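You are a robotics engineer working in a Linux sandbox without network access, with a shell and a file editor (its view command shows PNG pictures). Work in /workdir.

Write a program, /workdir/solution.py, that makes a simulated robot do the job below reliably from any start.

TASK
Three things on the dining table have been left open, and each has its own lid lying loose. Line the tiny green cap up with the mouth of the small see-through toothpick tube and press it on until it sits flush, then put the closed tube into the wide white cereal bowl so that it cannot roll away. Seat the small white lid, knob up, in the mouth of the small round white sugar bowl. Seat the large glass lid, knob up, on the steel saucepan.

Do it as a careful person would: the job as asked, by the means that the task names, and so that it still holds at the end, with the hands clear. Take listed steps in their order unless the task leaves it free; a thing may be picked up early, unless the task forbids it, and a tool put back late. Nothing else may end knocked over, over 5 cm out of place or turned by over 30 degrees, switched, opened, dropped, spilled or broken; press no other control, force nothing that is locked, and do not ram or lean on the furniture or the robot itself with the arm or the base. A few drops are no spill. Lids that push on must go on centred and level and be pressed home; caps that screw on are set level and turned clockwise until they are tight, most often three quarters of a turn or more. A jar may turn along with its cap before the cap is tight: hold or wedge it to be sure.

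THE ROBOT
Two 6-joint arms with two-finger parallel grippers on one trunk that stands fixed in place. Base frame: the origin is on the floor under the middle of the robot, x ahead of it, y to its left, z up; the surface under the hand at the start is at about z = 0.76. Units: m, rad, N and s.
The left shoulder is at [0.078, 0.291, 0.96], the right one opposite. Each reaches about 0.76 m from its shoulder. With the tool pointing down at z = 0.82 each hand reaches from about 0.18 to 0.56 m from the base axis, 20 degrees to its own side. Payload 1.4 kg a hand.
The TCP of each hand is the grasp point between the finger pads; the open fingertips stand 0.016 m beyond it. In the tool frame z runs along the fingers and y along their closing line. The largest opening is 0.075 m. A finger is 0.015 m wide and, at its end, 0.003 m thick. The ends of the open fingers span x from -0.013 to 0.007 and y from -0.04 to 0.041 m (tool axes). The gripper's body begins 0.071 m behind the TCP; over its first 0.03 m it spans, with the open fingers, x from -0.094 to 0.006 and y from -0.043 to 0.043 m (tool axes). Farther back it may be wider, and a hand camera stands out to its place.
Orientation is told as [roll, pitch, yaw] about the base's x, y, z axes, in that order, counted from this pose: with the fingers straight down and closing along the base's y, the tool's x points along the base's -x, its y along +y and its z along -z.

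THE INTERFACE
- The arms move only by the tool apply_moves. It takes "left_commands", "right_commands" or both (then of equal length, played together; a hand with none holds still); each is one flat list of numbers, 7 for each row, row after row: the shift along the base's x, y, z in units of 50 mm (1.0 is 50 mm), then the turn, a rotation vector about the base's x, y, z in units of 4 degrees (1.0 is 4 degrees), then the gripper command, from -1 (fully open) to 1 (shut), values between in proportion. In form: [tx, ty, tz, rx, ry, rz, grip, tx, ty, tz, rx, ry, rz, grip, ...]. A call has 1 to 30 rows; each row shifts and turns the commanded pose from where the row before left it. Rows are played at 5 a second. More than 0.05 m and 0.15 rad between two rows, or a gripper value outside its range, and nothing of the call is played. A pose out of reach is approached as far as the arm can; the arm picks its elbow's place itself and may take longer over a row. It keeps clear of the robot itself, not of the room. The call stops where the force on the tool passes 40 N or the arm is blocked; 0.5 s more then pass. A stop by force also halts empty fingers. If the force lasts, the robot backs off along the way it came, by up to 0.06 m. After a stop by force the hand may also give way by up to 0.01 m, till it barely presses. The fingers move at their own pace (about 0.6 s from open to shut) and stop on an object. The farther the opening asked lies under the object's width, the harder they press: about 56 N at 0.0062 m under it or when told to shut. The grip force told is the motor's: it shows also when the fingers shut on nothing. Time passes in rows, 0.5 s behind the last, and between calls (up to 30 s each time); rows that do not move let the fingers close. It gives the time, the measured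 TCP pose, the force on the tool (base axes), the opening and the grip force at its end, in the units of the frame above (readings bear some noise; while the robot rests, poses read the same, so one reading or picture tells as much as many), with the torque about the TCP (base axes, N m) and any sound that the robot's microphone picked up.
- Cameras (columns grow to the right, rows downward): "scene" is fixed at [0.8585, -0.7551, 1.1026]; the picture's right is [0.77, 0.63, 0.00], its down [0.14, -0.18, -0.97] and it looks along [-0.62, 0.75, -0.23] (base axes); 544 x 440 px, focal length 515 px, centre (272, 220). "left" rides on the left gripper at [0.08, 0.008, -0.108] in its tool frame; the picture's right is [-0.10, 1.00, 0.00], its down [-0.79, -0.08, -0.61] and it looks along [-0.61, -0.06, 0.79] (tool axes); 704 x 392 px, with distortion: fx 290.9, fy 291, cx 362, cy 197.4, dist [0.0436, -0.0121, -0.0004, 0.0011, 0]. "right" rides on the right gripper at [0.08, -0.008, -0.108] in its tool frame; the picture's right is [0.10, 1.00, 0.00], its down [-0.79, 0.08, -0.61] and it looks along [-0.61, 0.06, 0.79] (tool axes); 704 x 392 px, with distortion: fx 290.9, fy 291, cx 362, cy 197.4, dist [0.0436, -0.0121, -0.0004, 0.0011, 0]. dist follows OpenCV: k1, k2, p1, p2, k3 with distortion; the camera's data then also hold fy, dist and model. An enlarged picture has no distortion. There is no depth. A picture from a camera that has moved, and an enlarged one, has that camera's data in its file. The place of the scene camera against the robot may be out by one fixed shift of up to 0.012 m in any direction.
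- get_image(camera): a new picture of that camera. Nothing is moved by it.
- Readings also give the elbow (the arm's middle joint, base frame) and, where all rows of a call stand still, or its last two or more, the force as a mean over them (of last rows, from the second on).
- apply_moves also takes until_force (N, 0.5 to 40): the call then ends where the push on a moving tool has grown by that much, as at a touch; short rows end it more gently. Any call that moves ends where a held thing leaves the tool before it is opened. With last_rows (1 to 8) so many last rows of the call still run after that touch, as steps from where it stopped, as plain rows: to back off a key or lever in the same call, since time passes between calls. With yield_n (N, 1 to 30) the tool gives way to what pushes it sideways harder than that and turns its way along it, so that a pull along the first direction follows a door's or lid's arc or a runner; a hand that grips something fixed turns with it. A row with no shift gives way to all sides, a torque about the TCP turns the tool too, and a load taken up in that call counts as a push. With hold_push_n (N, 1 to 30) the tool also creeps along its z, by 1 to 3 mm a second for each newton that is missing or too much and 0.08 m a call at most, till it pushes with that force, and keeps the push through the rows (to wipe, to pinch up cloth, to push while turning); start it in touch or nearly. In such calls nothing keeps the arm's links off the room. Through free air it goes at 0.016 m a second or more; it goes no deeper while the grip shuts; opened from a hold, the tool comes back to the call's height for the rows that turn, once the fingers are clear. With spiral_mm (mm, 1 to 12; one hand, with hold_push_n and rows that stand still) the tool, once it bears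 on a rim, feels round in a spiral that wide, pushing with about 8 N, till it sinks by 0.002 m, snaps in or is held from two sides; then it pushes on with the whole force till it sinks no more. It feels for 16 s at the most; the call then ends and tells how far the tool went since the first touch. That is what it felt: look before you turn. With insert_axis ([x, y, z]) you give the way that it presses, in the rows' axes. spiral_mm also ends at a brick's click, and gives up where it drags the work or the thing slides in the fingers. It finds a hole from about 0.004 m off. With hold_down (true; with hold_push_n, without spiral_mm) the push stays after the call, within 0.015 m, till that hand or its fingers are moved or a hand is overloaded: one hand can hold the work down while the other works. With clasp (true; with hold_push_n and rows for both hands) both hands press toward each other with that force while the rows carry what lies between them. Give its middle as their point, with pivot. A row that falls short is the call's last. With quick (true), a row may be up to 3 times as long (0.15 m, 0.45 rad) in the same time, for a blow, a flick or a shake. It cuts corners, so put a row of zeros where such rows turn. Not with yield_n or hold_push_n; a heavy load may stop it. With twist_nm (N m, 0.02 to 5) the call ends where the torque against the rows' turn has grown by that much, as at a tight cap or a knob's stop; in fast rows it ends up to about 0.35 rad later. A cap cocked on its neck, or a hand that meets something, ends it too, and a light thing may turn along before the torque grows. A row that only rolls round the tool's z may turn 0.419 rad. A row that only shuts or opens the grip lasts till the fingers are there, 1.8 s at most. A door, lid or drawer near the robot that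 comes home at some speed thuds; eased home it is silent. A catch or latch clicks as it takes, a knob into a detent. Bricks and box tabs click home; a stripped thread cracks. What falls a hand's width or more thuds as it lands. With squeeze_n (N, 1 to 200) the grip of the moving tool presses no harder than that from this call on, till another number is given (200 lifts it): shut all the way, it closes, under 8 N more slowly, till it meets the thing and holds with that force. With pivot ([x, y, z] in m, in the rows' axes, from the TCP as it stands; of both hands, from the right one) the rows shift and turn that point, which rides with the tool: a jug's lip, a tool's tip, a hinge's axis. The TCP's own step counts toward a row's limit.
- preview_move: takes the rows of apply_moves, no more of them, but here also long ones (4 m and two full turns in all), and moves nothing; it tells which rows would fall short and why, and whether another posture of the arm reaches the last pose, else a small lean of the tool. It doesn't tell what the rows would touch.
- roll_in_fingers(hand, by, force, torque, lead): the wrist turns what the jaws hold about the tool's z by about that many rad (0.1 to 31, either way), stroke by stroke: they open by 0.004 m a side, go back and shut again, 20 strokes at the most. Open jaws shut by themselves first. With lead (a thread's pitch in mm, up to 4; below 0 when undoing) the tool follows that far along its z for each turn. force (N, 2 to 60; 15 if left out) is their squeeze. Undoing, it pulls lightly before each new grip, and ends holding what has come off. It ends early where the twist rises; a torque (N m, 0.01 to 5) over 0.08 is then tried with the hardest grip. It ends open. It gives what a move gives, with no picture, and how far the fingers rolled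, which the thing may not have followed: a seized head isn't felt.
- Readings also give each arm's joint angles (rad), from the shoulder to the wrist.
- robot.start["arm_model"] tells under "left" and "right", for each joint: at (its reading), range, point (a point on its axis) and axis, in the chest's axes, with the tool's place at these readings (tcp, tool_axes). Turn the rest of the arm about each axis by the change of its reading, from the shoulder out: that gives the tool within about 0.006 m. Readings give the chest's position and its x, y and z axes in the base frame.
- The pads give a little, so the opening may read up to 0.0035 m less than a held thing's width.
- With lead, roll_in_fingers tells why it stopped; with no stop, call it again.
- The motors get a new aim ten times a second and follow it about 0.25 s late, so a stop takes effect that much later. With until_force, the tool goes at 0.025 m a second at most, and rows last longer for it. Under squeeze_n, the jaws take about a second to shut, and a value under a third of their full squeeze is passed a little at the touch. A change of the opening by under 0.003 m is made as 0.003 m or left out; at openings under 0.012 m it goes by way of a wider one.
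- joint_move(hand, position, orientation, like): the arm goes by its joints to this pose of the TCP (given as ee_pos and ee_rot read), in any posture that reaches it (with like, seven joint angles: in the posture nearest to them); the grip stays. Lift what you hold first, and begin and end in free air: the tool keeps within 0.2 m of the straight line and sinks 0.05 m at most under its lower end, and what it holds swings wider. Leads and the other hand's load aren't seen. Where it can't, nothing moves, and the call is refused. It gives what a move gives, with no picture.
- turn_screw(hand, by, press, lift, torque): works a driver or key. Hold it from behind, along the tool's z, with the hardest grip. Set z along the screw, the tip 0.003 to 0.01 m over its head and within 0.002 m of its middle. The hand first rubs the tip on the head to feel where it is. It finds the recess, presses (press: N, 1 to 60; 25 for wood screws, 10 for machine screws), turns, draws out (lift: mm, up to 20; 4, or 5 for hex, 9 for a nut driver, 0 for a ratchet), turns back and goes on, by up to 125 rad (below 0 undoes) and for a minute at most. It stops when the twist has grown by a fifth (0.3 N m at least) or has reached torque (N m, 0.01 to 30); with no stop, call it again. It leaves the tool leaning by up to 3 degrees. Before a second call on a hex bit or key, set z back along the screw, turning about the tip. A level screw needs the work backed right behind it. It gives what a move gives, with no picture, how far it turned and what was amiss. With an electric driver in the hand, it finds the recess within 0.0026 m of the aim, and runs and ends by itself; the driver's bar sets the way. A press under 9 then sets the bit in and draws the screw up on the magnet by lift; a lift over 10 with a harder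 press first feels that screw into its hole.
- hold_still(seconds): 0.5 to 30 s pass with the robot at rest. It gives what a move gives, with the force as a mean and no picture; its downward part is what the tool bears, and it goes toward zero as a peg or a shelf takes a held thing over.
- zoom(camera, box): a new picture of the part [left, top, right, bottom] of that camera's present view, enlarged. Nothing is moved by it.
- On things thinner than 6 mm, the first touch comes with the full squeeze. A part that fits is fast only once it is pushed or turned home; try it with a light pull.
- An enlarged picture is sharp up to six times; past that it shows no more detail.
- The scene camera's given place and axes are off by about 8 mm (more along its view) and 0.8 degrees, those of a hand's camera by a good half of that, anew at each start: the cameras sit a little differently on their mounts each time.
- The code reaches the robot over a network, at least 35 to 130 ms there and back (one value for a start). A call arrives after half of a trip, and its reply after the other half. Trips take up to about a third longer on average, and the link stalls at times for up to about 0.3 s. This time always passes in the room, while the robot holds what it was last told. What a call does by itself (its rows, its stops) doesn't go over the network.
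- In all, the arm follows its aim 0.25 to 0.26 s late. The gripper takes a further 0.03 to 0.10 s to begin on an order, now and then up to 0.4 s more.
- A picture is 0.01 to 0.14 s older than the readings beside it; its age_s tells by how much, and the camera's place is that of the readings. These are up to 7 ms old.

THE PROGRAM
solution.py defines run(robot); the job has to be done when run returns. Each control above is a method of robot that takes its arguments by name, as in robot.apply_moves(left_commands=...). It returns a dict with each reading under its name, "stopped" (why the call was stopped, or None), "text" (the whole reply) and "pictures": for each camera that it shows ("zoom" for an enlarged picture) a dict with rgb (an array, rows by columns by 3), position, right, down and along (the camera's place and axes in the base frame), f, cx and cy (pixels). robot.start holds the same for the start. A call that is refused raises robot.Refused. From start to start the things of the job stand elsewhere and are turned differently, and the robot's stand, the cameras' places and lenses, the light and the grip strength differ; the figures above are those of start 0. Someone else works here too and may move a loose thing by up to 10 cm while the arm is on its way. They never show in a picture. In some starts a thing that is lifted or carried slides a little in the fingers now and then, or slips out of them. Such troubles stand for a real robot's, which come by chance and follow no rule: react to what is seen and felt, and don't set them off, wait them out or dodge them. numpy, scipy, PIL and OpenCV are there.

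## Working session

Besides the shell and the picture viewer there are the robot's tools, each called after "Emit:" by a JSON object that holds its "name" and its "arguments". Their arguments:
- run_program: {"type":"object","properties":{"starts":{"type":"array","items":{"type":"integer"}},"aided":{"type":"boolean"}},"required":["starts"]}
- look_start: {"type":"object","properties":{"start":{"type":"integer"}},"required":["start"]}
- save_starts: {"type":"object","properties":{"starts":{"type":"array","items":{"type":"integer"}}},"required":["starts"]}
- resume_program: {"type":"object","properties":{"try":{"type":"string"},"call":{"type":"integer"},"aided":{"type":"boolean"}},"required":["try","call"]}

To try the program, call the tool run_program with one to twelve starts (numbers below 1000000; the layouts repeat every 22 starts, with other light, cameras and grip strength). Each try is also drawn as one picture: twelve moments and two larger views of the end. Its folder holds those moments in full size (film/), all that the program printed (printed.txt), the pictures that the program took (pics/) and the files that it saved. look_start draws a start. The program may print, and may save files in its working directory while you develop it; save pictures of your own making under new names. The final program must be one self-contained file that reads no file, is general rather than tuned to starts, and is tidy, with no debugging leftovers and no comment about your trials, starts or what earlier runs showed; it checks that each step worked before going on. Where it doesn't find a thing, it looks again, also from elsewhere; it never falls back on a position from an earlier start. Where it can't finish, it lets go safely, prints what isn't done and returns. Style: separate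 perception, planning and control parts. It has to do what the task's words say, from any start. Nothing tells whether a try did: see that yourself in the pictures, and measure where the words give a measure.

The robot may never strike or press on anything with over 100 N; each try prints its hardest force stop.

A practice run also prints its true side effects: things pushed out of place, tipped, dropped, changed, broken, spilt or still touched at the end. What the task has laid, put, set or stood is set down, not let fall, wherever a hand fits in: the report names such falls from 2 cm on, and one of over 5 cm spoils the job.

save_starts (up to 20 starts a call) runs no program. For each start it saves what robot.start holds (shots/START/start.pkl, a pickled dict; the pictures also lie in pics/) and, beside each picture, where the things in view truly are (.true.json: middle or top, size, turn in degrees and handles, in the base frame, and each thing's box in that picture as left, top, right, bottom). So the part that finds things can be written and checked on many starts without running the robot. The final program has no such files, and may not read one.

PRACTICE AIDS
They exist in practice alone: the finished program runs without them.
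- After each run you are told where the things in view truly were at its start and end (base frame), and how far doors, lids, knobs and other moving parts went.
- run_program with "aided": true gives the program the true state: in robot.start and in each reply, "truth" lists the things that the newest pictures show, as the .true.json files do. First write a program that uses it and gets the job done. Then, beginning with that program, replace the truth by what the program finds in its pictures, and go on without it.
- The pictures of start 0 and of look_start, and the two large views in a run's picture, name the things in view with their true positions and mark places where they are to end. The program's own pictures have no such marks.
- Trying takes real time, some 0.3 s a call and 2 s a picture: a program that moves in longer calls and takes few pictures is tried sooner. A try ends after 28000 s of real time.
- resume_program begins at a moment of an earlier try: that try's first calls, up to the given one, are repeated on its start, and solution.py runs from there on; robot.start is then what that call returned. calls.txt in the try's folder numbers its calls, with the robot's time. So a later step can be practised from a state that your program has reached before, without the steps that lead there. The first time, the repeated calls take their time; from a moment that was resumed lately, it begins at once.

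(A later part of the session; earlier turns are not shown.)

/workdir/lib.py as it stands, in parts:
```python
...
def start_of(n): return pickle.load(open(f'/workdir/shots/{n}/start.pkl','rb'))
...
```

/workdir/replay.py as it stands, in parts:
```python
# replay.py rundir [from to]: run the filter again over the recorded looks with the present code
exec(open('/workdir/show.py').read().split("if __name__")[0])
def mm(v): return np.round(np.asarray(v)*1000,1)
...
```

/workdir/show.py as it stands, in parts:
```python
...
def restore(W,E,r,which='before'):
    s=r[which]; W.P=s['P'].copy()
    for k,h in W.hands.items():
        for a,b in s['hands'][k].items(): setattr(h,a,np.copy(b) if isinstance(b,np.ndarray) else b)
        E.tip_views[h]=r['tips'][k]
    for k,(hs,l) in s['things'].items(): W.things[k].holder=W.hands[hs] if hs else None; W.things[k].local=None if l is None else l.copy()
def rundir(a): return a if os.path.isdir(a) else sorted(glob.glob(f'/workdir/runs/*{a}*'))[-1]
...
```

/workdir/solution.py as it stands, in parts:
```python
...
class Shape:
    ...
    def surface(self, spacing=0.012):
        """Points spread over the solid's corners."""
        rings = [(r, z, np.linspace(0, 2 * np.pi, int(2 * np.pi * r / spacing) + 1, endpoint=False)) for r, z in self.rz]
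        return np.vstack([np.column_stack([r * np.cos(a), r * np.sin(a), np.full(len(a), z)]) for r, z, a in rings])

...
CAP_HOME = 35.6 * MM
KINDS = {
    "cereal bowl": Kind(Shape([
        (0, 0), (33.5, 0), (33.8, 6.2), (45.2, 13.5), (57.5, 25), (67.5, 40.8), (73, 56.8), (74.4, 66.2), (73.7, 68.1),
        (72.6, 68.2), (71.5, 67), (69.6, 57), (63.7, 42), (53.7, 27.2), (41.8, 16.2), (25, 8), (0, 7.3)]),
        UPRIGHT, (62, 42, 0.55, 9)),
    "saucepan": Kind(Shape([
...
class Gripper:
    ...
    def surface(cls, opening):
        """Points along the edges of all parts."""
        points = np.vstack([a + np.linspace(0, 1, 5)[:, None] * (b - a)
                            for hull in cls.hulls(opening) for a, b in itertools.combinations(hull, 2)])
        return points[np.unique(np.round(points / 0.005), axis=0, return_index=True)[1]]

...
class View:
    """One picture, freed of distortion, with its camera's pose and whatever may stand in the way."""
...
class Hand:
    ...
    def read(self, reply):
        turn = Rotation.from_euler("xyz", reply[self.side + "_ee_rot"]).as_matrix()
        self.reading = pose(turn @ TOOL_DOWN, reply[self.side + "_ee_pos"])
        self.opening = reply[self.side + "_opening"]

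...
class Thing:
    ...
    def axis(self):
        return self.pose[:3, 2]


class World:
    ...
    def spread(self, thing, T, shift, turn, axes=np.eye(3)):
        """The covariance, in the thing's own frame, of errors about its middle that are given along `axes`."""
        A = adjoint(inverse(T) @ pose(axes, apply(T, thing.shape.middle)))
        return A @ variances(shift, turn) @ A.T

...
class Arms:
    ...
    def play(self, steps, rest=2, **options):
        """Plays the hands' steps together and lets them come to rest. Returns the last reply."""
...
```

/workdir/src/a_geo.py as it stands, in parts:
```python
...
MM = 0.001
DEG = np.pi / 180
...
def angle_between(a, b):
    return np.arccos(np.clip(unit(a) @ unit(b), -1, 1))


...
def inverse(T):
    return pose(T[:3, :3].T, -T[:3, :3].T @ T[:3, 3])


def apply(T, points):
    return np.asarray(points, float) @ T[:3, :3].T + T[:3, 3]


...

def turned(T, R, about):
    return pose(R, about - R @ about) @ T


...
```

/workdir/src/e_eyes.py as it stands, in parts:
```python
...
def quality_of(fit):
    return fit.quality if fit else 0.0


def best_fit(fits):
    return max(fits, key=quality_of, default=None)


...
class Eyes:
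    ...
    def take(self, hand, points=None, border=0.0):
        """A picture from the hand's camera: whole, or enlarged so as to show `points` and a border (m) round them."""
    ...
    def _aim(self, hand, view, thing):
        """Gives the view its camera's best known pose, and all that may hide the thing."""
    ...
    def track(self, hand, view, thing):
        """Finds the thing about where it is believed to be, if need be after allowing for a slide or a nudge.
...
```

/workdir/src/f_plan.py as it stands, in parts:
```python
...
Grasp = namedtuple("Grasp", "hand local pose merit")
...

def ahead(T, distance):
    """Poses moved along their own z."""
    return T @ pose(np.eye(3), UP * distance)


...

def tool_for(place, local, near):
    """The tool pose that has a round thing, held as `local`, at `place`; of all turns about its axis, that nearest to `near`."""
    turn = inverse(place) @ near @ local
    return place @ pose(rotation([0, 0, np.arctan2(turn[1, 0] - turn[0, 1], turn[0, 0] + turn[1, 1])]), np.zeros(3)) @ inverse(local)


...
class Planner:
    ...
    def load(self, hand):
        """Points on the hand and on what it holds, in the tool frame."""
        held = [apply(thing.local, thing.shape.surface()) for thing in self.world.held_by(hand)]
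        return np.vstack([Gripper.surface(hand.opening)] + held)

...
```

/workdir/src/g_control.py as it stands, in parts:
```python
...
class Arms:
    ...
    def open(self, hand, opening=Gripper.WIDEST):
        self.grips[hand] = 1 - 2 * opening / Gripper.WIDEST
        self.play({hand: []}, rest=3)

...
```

```bash
cd /workdir; ls runs | tr '\n' ' '; cat t14.py; ls runs/009*/pics | tail -30 | tr '\n' ' '; ./lg 009_ . 220 | tail -40
```

```text
003_start0 004_start1 004_start2 004_start6 004_start9 005_start2 006_start17 007_start17 007_start2 008_start17 009_start17 010_start17 011_start1 011_start11 011_start18 011_start19 011_start21 011_start26 011_start3 011_start34 011_start36 011_start5 011_start8 011_start9 exec(open('/workdir/ba.py').read())
def make(t):
    R,Rl,z0,z1,zs,Rn,zc,Rc,hc=t
    return [(0,0),(R,0,LINE),(R,z0-.05),(Rl,z0,LINE),(Rl,z1,LINE),(R,z1+.05),(R,zs),(Rn,zs,LINE),(Rn,zc),(Rc,zc,LINE),(Rc,zc+hc-.6),(Rc-.5,zc+hc,LINE),(0,zc+hc)]
t0=[10.5,10.85,15.1,34.2,35.2,9,37,11,17.8]; sh=Shape(make(t0)); V=[]
d=rundir(sys.argv[1]); rec,W,E=loadrun(d)
for i in map(int,sys.argv[2:]):
    r=rec[i]; v=View(loadpic(d,r['pic'],r['side'])); h=W.hands[r['side']]; th=W.things['tube']; restore(W,E,r,'after'); W.forget(W.things['cap']); E._aim(h,v,th); hulls=v.hulls; v.hulls=[]
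    T=th.pose; cov=variances(6*MM,4*DEG); c=v.project(apply(T,sh.middle)); depth=v.depth(apply(T,sh.middle))
    def place(px):
        rays=v.rays(px); return v.eye+rays*depth/(rays@v.pose[:3,2])[...,None]
    fs=[_fc(v,sh,s,T,cov,1.5*b) for s,b in search_contour(v,sh,[T[:3,:3]],np.r_[c-110,c+110],place,(0.9,0.95,1,1.05),4)]
    f=max(fs,key=lambda f:f.quality); print(i,[round(x.quality,2) for x in fs],mm((inverse(T)@f.pose)[:3,3]))
    v.hulls=[apply(f.pose@inverse(T),x) for x in hulls]; V.append([v,f.pose,f.pose,cov]); v.tag=str(i)
th,sh=bundle(make,t0,[.02,.02,.05,.05,.1,.05,2,1,1],V); sheet(V,sh,cols=len(V))
097_zoom.json 097_zoom.png 099_zoom.json 099_zoom.png 100_zoom.json 100_zoom.png 103_zoom.json 103_zoom.png 104_zoom.json 104_zoom.png 106_zoom.json 106_zoom.png 107_zoom.json 107_zoom.png 110_zoom.json 110_zoom.png 111_zoom.json 111_zoom.png 113_zoom.json 113_zoom.png 114_zoom.json 114_zoom.png 117_zoom.json 117_zoom.png 118_zoom.json 118_zoom.png 120_zoom.json 120_zoom.png 121_zoom.json 121_zoom.png [ 86 104.2]   moved left [-1.1 -0.3  0.3] [-0.  -0.1 -0.4] [-0.04, -0.08, 0.04]
[ 86 104.2]   moved right [0.8 1.6 0.9] [ 0.4 -0.2  0.1] [-0.04, 0.1, -0.01]
[ 87 104.2] #12 track r tube OK f1074 q[0.75 0.75] c0.32 innov [-0.   0.   0.3] 0.1 at [ 0.4294 -0.0301  0.8128] ax [-0.01  0.98  0.19] err [0.4 0.9 1.8] 0.3s
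[ 87 104.2] #13 track r cap MISS f1074 q[0.87 0.68] c0.14  0.2s
[ 88 104.2] #14 track l cap OK f827 q[0.9 0.9] c0.46 innov [-0. -0. -0.] 0.0 at [ 0.4295 -0.0121  0.8161] ax [-0.01  0.98  0.21] err [ 0.5 -2.1  1.1] 0.3s
[ 88 104.2] #15 track l tube OK f827 q[0.79 0.79] c0.19 innov [ 0.  -0.3  0.3] 0.2 at [ 0.4295 -0.0303  0.8127] ax [-0.    0.98  0.19] err [0.5 0.7 1.7] 0.3s
[ 88 104.2] REL F8 [  0.1   0.2 -14.8] [-0.6 -1.6] true dist 21.4 est 18.7
[ 89 107.6]     apply_moves ['l7 F[0.99, 11.17, 1.13] o0.0215 g39.8', 'r7 F[2.95, -10.3, -1.65] o0.0195 g40.0']   ['heard: snap']
[ 89 107.6]   moved left [-1.3 -0.9  0.5] [-0.  -0.1 -0.3] [-0.1, 0.01, 0.0]
[ 89 107.6]   moved right [1.4 3.4 1. ] [ 0.7 -0.4  0.5] [-0.07, -0.03, 0.06]
[ 90 107.6] #16 track r tube OK f1074 q[0.75 0.75] c0.30 innov [0.  0.  0.3] 0.1 at [ 0.4302 -0.028   0.813 ] ax [-0.01  0.98  0.19] err [0.2 2.  2. ] 0.4s
[ 90 107.6] #17 track r cap MISS f1074 q[0.87 0.74] c0.15  0.2s
[ 91 107.6] #18 track l cap OK f858 q[0.9 0.9] c0.46 innov [-0.  0. -0.] 0.0 at [ 0.4292 -0.0125  0.8164] ax [-0.01  0.98  0.22] err [-0.8 -2.5  1.4] 0.3s
[ 91 107.6] #19 track l tube OK f858 q[0.73 0.38] c0.16 innov [-0.3 -2.4  0.6] 0.3 at [ 0.4299 -0.0294  0.8129] ax [-0.01  0.98  0.19] err [-0.1  0.6  1.9] 0.3s
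[ 91 107.6] REL F12 [ -0.    0.1 -15.3] [-0.4 -1.4] true dist 20.4 est 18.2
[ 92 111.0]     apply_moves ['l7 F[-1.31, 15.13, 2.93] o0.0215 g39.7', 'r7 F[1.69, -14.52, -2.27] o0.0195 g39.6']   
[ 92 111.0]   moved left [-1.6 -1.4  0.4] [-0.  -0.1 -0.4] [-0.07, -0.05, 0.05]
[ 92 111.0]   moved right [1.2 4.8 1.4] [ 1.1 -0.6  0.5] [-0.09, 0.01, 0.07]
[ 93 111.0] #20 track r tube OK f1084 q[0.73 0.73] c0.29 innov [-0.   0.   0.3] 0.1 at [ 0.4295 -0.0277  0.8134] ax [-0.01  0.98  0.2 ] err [-0.5  2.3  2.4] 0.4s
[ 93 111.0] #21 track r cap MISS f1084 q[0.79 0.78] c0.09  0.2s
[ 94 111.0] #22 track l cap OK f845 q[0.89 0.89] c0.47 innov [ 0. -0. -0.] 0.1 at [ 0.4292 -0.012   0.8165] ax [-0.01  0.98  0.21] err [-0.8 -2.   1.5] 0.2s
[ 94 111.0] #23 track l tube OK f845 q[0.8  0.66] c0.20 innov [-0.1 -2.1  0.8] 0.3 at [ 0.429  -0.0293  0.8132] ax [-0.02  0.98  0.2 ] err [-1.   0.7  2.2] 0.3s
[ 94 111.0] REL F16 [  0.5   0.1 -15.4] [ 0.2 -1.2] true dist 20.4 est 18.2
[ 95 114.4]     apply_moves ['l7 F[1.01, 18.68, 2.17] o0.0215 g39.8', 'r7 F[3.8, -17.56, -3.37] o0.0195 g39.7']   
[ 95 114.4]   moved left [-1.9 -1.8  0.3] [ 0.1 -0.  -0.3] [-0.05, -0.04, -0.02]
[ 95 114.4]   moved right [1.8 6.1 1.7] [ 1.2 -0.7  0.4] [-0.09, 0.02, 0.17]
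[ 96 114.4] #24 track r tube OK f1084 q[0.74 0.74] c0.29 innov [-0.   0.   0.4] 0.1 at [ 0.4297 -0.0275  0.8132] ax [-0.01  0.98  0.2 ] err [-1.3  2.5  3.2] 0.4s
[ 96 114.4] #25 track r cap MISS f1084 q[0.87 0.57] c0.13  0.2s
[ 97 114.4] #26 track l cap OK f851 q[0.9 0.9] c0.46 innov [-0.  0. -0.] 0.1 at [ 0.4294 -0.0119  0.8165] ax [-0.01  0.98  0.22] err [-0.6 -1.9  1.5] 0.2s
[ 97 114.4] #27 track l tube OK f851 q[0.8  0.67] c0.19 innov [-0.2 -2.2  0.8] 0.2 at [ 0.4295 -0.0289  0.8131] ax [-0.02  0.98  0.2 ] err [-1.5  1.1  3.1] 0.3s
[ 97 114.4] REL F20 [  0.5   0.1 -15.3] [ 0.2 -1. ] true dist 20.6 est 18.2
[ 98 117.0]     apply_moves ['l7 F[-1.2, -0.4, 1.1] o0.0215 g40.0', 'r7 F[1.6, -0.9, -0.3] o0.0195 g39.7']  stopped in row 4 (left hand): the arm was blocked (arm near the other arm); the commanded pose is now the measur
[ 98 117.0]   moved left [-2.4 -0.9 -2.7] [0.6 0.4 0.2] [0.03, 0.07, 0.06]
[ 98 117.0]   moved right [-0.8 -2.5 -2.3] [-1.6 -0.3  0.7] [-0.15, 0.0, 0.02]
[ 99 117.0] #28 track r tube OK f1007 q[0.76 0.76] c0.52 innov [-0.   0.1  0.4] 0.4 at [ 0.4271 -0.0365  0.8088] ax [-0.02  0.99  0.16] err [-0.9 -3.5  0.8] 0.3s
[ 99 117.0] #29 track r cap OK f1007 q[0.56 0.25] c0.17 innov [ 2.2 -2.4  0.6] 0.2 at [ 0.4277 -0.0099  0.8125] ax [-0.01  0.97  0.23] err [-0.3  1.1  0.5] 0.2s
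[100 117.0] #30 track l cap OK f782 q[0.88 0.88] c0.44 innov [-0.3  0.3  0.1] 0.1 at [ 0.4287 -0.01    0.8125] ax [-0.01  0.97  0.23] err [0.7 1.  0.5] 0.2s
[100 117.0] #31 track l tube MISS f782 q[0.7  0.18] c0.34  0.3s
[100 117.0] REL F25 [ 1.3  2.1 -7.1] [-0.7 -4. ] true dist 22.2 est 26.5
[100 117.0] STATE pressed at call 100
```

```bash
cd /workdir; python3 - <<'E'
import re
def sub(f,a,b,n=1):
    s=open(f).read(); assert a in s,(f,a); open(f,'w').write(s.replace(a,b,n))
# move ahead/raised/carried to geometry
s=open('src/f_plan.py').read()
i=s.index('def ahead(T, distance)'); j=s.index('def tool_for(')
blk=s[i:j]; open('src/f_plan.py','w').write(s[:i]+s[j:])
sub('src/a_geo.py','def turned(T, R, about)',blk+'def turned(T, R, about)')
s=open('src/e_eyes.py').read().rstrip('\n')
s+='''

    def cap_gap(self, hand, tube, cap):
        """How far (m) the cap stands off from flush on the tube, by a close picture of their side; None if in doubt."""
        view = self.take(hand, apply(tube.pose, KINDS["closed tube"].shape.surface()), 0.012)
        tube.sure = False
        found = self.track(hand, view, cap)
        tube.sure = True
        if found:
            self._aim(hand, view, tube)
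            home = ahead(cap.pose, -CAP_HOME)
            covariance = self.world.spread(tube, home, np.array([0.5, 0.5, 3]) * MM, 1.5 * DEG, home[:3, :3])
            fit = best_fit([fit_contour(view, tube.shape, ahead(home, -gap), home, covariance, 4)
                            for gap in np.arange(0, 6, 0.7) * MM])
            if quality_of(fit) > self.FAIR:
                return (inverse(fit.pose) @ cap.pose)[2, 3] - CAP_HOME


'''
open('src/e_eyes.py','w').write(s)
E
cat > exp/hooks.py <<'E'


import pickle, time, os, traceback, copy
np.set_printoptions(precision=4,suppress=True,linewidth=220)
_LOG=open('log.txt','w'); _REC=[]; _ST={'calls':0,'clock':0,'truth':{},'pic':None,'depth':0,'npic':0}; _STATES={}
def log(*a): print(f"[{_ST['calls']:3d} {_ST['clock']:5.1f}]",*a,file=_LOG,flush=True)
TN={'sugar bowl lid':'sugar lid','sugar bowl':'sugar bowl','toothpick tube':'tube','cereal bowl':'cereal bowl','saucepan lid':'glass lid','saucepan':'saucepan'}
def truthd(tr):
    return {('cap' if t['name']=='lid' and t['size'][0]<0.03 else TN.get(t['name'])):t for t in tr}
def mm(v): return np.round(np.asarray(v)*1000,1)
def deg(v): return np.round(np.degrees(v),1)
class Spy:
    def __init__(s,r):
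        s.r=r; s.start=r.start; s.Refused=r.Refused
        if r.start.get('truth'): _ST['truth'].update(truthd(r.start['truth']))
    def __getattr__(s,name):
        f=getattr(s.r,name)
        def g(**k):
            try: r=f(**k)
            except s.Refused as e:
                log('   REFUSED',name,str(e)[:300]); raise
            _ST['calls']+=1; _ST['clock']=r.get('clock',_ST['clock'])
            if r.get('truth'): _ST['truth'].update(truthd(r['truth']))
            if r.get('pictures') and name in('zoom','get_image'): _ST['pic']=(_ST['calls'],list(r['pictures'])[0]); _ST['npic']+=1
            if name not in('zoom','get_image'):
                ex=[l for l in r['text'].split('\n') if not l.startswith(('left_','right_','clock','chest','truth','left joints allow','right joints allow'))]
                o={a:b for a,b in k.items() if not a.endswith('commands')}
                sides=[a[:-9] for a in k if a.endswith('commands')]
                log('   mv' if name=='apply_moves' else '   '+name,*[f"{d[0]}{len(k[d+'_commands'])//7} {mm(r[d+'_ee_pos']).round().astype(int)} F{np.round(r.get(d+'_mean force',r[d+'_ft_force']),0).astype(int)} o{r[d+'_opening']*1000:.1f}" for d in sides if d+'_ee_pos' in r],o or '',r.get('stopped') or '',[l[:400] for l in ex if l.strip() and l!=r.get('stopped')] or '')
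            return r
        return g
def _state(W):
    return dict(P=W.P.astype(np.float32).copy(),hands={k:dict(offsets=h.offsets.copy(),play=h.play.copy(),mount=h.mount.copy(),reading=h.reading.copy(),opening=h.opening) for k,h in W.hands.items()},
      things={k:(t.holder.side if t.holder else None,None if t.local is None else t.local.copy(),t.sure,t.last_seen) for k,t in W.things.items()})
_fits=[]; _fc=fit_contour
def fit_contour(*a,**k):
    r=_fc(*a,**k)
    if r: _fits.append(r)
    return r
_vi=View.__init__
def _vinit(s,p): _vi(s,p); s.pic=_ST['pic']
View.__init__=_vinit
def _err(thing):
    tr=_ST['truth'].get(thing.name)
    return f" err {mm(thing.middle-np.array(tr['centre'])+([0,0.083,0] if thing.name=='saucepan' else 0))}" if tr else ''
def _wrap(name):
    f=getattr(Eyes,name)
    def g(s,hand,view,thing,*a,**k):
        arg=thing; thing=getattr(arg,'thing',arg)
        before=_state(s.world); _fits.clear(); p0=thing.pose if thing.known else None; c0=hand.camera; t=time.process_time()
        res=f(s,hand,view,arg,*a,**k); ok=bool(res) or name=='_accept'
        fs=[arg.fit] if name=='_accept' else [res.fit] if name=='propose' and res else sorted(_fits,key=lambda f:-f.quality)
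        if name=='track' and not ok and not fs: return res
        d=''
        if ok and p0 is not None and name=='track':
            a0=inverse(c0)@p0; a1=inverse(hand.camera)@thing.pose
            d=f"in {mm(apply(a1,thing.shape.middle)-apply(a0,thing.shape.middle))} {deg(angle_between(a0[:3,2],a1[:3,2]))}"
        if ok and name!='propose': d+=f" at {mm(thing.middle).round().astype(int)}"+(f" ax {np.round(thing.axis,2)}" if thing.small or thing.holder or thing.axis[2]<0.9998 else '')+_err(thing)
        if ok and name=='propose': d+=f" at {mm(apply(res.resting,thing.shape.middle)).round().astype(int)}"
        log(f"#{len(_REC)} {name} {hand.side[0]} {thing.name} {'OK' if ok else 'MISS'} f{view.f[0]:.0f} q{np.round([x.quality for x in fs[:2]],2)} c{fs[0].coverage if fs else 0:.2f} {d}"+(f" {time.process_time()-t:.1f}s" if time.process_time()-t>1 else ''))
        _REC.append(dict(kind=name,side=hand.side,pic=view.pic,thing=thing.name,ok=ok,before=before,after=_state(s.world),args=(a,k),truth=copy.deepcopy(_ST['truth']),tips={h.side:n for h,n in s.tip_views.items()},
            fit=(inverse(view.pose)@fs[0].pose,fs[0].quality) if fs else None))
        return res
    setattr(Eyes,name,g)
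for _n in ('track','_accept','propose'): _wrap(_n)
def _short(a):
    if isinstance(a,Thing): return a.name
    if isinstance(a,Hand): return a.side
    if isinstance(a,Grasp): return f"Grasp({a.hand.side} lean {np.degrees(np.arctan2(-a.local[0,2],-a.local[2,2])):.0f} {_short(a.pose)} m{a.merit:.2f})"
    if isinstance(a,np.ndarray) and a.shape==(4,4): return f"T{mm(a[:3,3]).round().astype(int)}z{np.round(a[:3,2],2)}"
    if isinstance(a,np.ndarray) and a.ndim==1: return str(np.round(a,3))
    if isinstance(a,(list,tuple)) or isinstance(a,np.ndarray): return '['+','.join(_short(x) for x in list(a)[:4])+']'
    if isinstance(a,float): return f'{a:.4f}'
    return '' if callable(a) else str(a)[:40]
def _trace(cls,name,result=False,save=False):
    f=getattr(cls,name)
    def g(s,*a,**k):
        if save: _save(name)
        if not result: log('>>',name,*map(_short,a))
        t=time.process_time()
        try: r=f(s,*a,**k)
        except Trouble as e:
            if not getattr(e,'logged',0): log('!! TROUBLE in',name,e); e.logged=1
            raise
        if result: log('==',name,*map(_short,a[:2]),'->',_short(r),f'{time.process_time()-t:.1f}s' if time.process_time()-t>1 else '')
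        return r
    setattr(cls,name,g)
def _save(tag):
    x=_ST['job']
    _STATES[_ST['calls']]=dict(tag=tag,state=_state(x.world),P=x.world.P.copy(),aims={h.side:T for h,T in x.arms.aims.items()},grips={h.side:g for h,g in x.arms.grips.items()},tips={h.side:n for h,n in x.eyes.tip_views.items()},sounds=list(x.arms.sounds))
for _c,_ns,_kw in ((Skills,'locate look_at close_in put_down let_go lower',{}),(Skills,'pick',dict(save=1)),(Capping,'fetch_both line_up slide_on press_home',dict(save=1)),(Job,'survey stow_tube seat_lid',dict(save=1)),
    (Capping,'rim',dict(result=1)),(Eyes,'cap_gap',dict(result=1)),(Arms,'press_together',dict(result=1)),(Planner,'meeting bedding resting_place viewpoint',dict(result=1))):
    for _n in _ns.split():
        if hasattr(_c,_n): _trace(_c,_n,**_kw)
RESUME=globals().get('RESUME')
_ji=Job.__init__
def _jinit(s,robot):
    if RESUME:
        R=pickle.load(open(f'/workdir/runs/{RESUME[0]}/rec.pkl','rb')); robot.start=R['start']
    _ji(s,robot); _ST['job']=s; _ST['start']=dict(robot.start)
    if RESUME:
        d=R['states'][RESUME[1]]; W=s.world; W.P=d['P']; _ST['calls']=RESUME[1]
        for k,h in W.hands.items():
            for a,b in d['state']['hands'][k].items(): setattr(h,a,b)
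            s.arms.aims[h]=d['aims'][k]; s.arms.grips[h]=d['grips'][k]; s.eyes.tip_views[h]=d['tips'][k]
        for k,(hs,l,su,ls) in d['state']['things'].items(): t=W.things[k]; t.holder=W.hands[hs] if hs else None; t.local=l; t.sure=su; t.last_seen=ls
        s.survey=lambda: exec(RESUME[2],globals(),dict(job=s,skills=s.skills,things=s.things))
Job.__init__=_jinit
_run=run
def run(robot):
    try: _run(Spy(robot))
    except SystemExit: pass
    except Exception: log(traceback.format_exc()); print(traceback.format_exc()[-700:])
    finally:
        log('END pics',_ST['npic'],'cpu',round(time.process_time()))
        pickle.dump(dict(rec=_REC,start=_ST.get('start'),states=_STATES),open('rec.pkl','wb'))
E
cat > mkx.sh <<'E'
#!/bin/bash
# mkx.sh [extra files]: solution + logging hooks;  RES="'012_start3',41,'code'" for resuming
cd /workdir; (cat src/[a-h]_*.py "$@"; [ -n "$RES" ] && echo "RESUME=($RES)"; cat exp/hooks.py) > solution.py
mkdir -p /tmp/smoke; cd /tmp/smoke; python3 -c "import runpy;runpy.run_path('/workdir/solution.py')" && echo built; python3 -m pyflakes /workdir/solution.py 2>/dev/null | grep -v "unused\|redefinition" | head
E
python3 - <<'E'
import re
s=open('/workdir/show.py').read()
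s=s.replace("for k,(hs,l) in s['things'].items(): W.things[k].holder=W.hands[hs] if hs else None; W.things[k].local=None if l is None else l.copy()",
"for k,(hs,l,*z) in s['things'].items(): t=W.things[k]; t.holder=W.hands[hs] if hs else None; t.local=None if l is None else l.copy(); t.sure=z[0] if z else l is not None").replace("W.P=s['P'].copy()","W.P=s['P'].astype(float)")
open('/workdir/show.py','w').write(s)
E
./mkx.sh; python3 - <<'E'
exec(open('/workdir/lib.py').read())
st=start_of(17); print(st['arm_model']['left']['range']); print(st.keys()); print(st['text'][:300] if 'text' in st else '')
E
```

```text
built
[[-2.58309, 3.01942], [-1.53589, 2.05949], [0.0, 0.0], [0.03491, 3.05433], [-1.53589, 1.53589], [0.03491, 3.10669], [-2.05949, 2.05949]]
dict_keys(['stopped', 'text', 'clock', 'left_ee_pos', 'left_ee_rot', 'left_ft_force', 'left_wrist_torque', 'left_opening', 'left_finger_force', 'left_joint angles', 'left_elbow', 'right_ee_pos', 'right_ee_rot', 'right_ft_force', 'right_wrist_torque', 'right_opening', 'right_finger_force', 'right_joint angles', 'right_elbow', 'chest position', 'chest axes', 'pictures', 'arm_model'])
clock: 0.0
left_ee_pos: [0.2492, 0.11, 1.0186]
left_ee_rot: [0.003, 0.005, -0.003]
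left_ft_force: [-0.5, 0.4, 0.1]
left_wrist_torque: [0.0, -0.03, -0.01]
left_opening: 0.0749
left_finger_force: 0.0
left_joint angles: [0.684, 0.124, 0.0, 1.539, 1.484, 1.571, 0.681]
left_elbow: [0.101, 0.267, 1.2221]
```

Emit:
{"name": "run_program", "arguments": {"starts": [17], "aided": true}}

```text
start 17: the program ran to its end; ended at 1205 s after 568 calls; force stops 0; side effects: none; picture: runs/012_start17/film.png
truly, at the start (base frame, m): sugar bowl lid middle [0.419, -0.182, 0.778], turned -77.0 degrees; sugar bowl middle [0.528, -0.304, 0.792], turned 19.0 degrees; toothpick tube middle [0.475, -0.001, 0.77], turned 90.0 degrees; cereal bowl middle [0.58, -0.01, 0.794], turned 90.0 degrees; saucepan lid middle [0.317, 0.33, 0.789], turned 124.0 degrees; saucepan middle [0.58, 0.313, 0.809], turned 90.0 degrees; lid middle [0.45, 0.09, 0.769], turned 90.0 degrees; lid middle [0.55, -0.755, 0.997], turned 90.0 degrees; orange flask middle [0.55, -0.755, 0.884], turned 90.0 degrees
truly, at the end (base frame, m): sugar bowl lid middle [0.737, -0.294, 0.78], turned -48.0 degrees; sugar bowl middle [0.571, -0.305, 0.792], turned 18.0 degrees; toothpick tube middle [0.576, -0.013, 0.779], turned 118.0 degrees; cereal bowl middle [0.58, -0.01, 0.794], turned 90.0 degrees; saucepan lid middle [0.204, 0.351, 0.789], turned 114.0 degrees; saucepan middle [0.58, 0.313, 0.809], turned 90.0 degrees; lid middle [0.594, -0.003, 0.779], turned 118.0 degrees
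sugar lid: the sugar bowl isn't where it was
sugar lid: the sugar bowl isn't where it was
sugar lid: the sugar lid isn't where it was
sugar lid: can't find the sugar lid
sugar lid: can't find the sugar lid
sugar lid: can't find the sugar lid
glass lid: the glass lid isn't where it was
glass lid: the glass lid isn't where it was
glass lid: can't find the glass lid
glass lid: can't find the glass lid
glass lid: can't find the glass lid
glass lid: can't find the glass lid
Not done: sugar lid on the sugar bowl, glass lid on the saucepan
```

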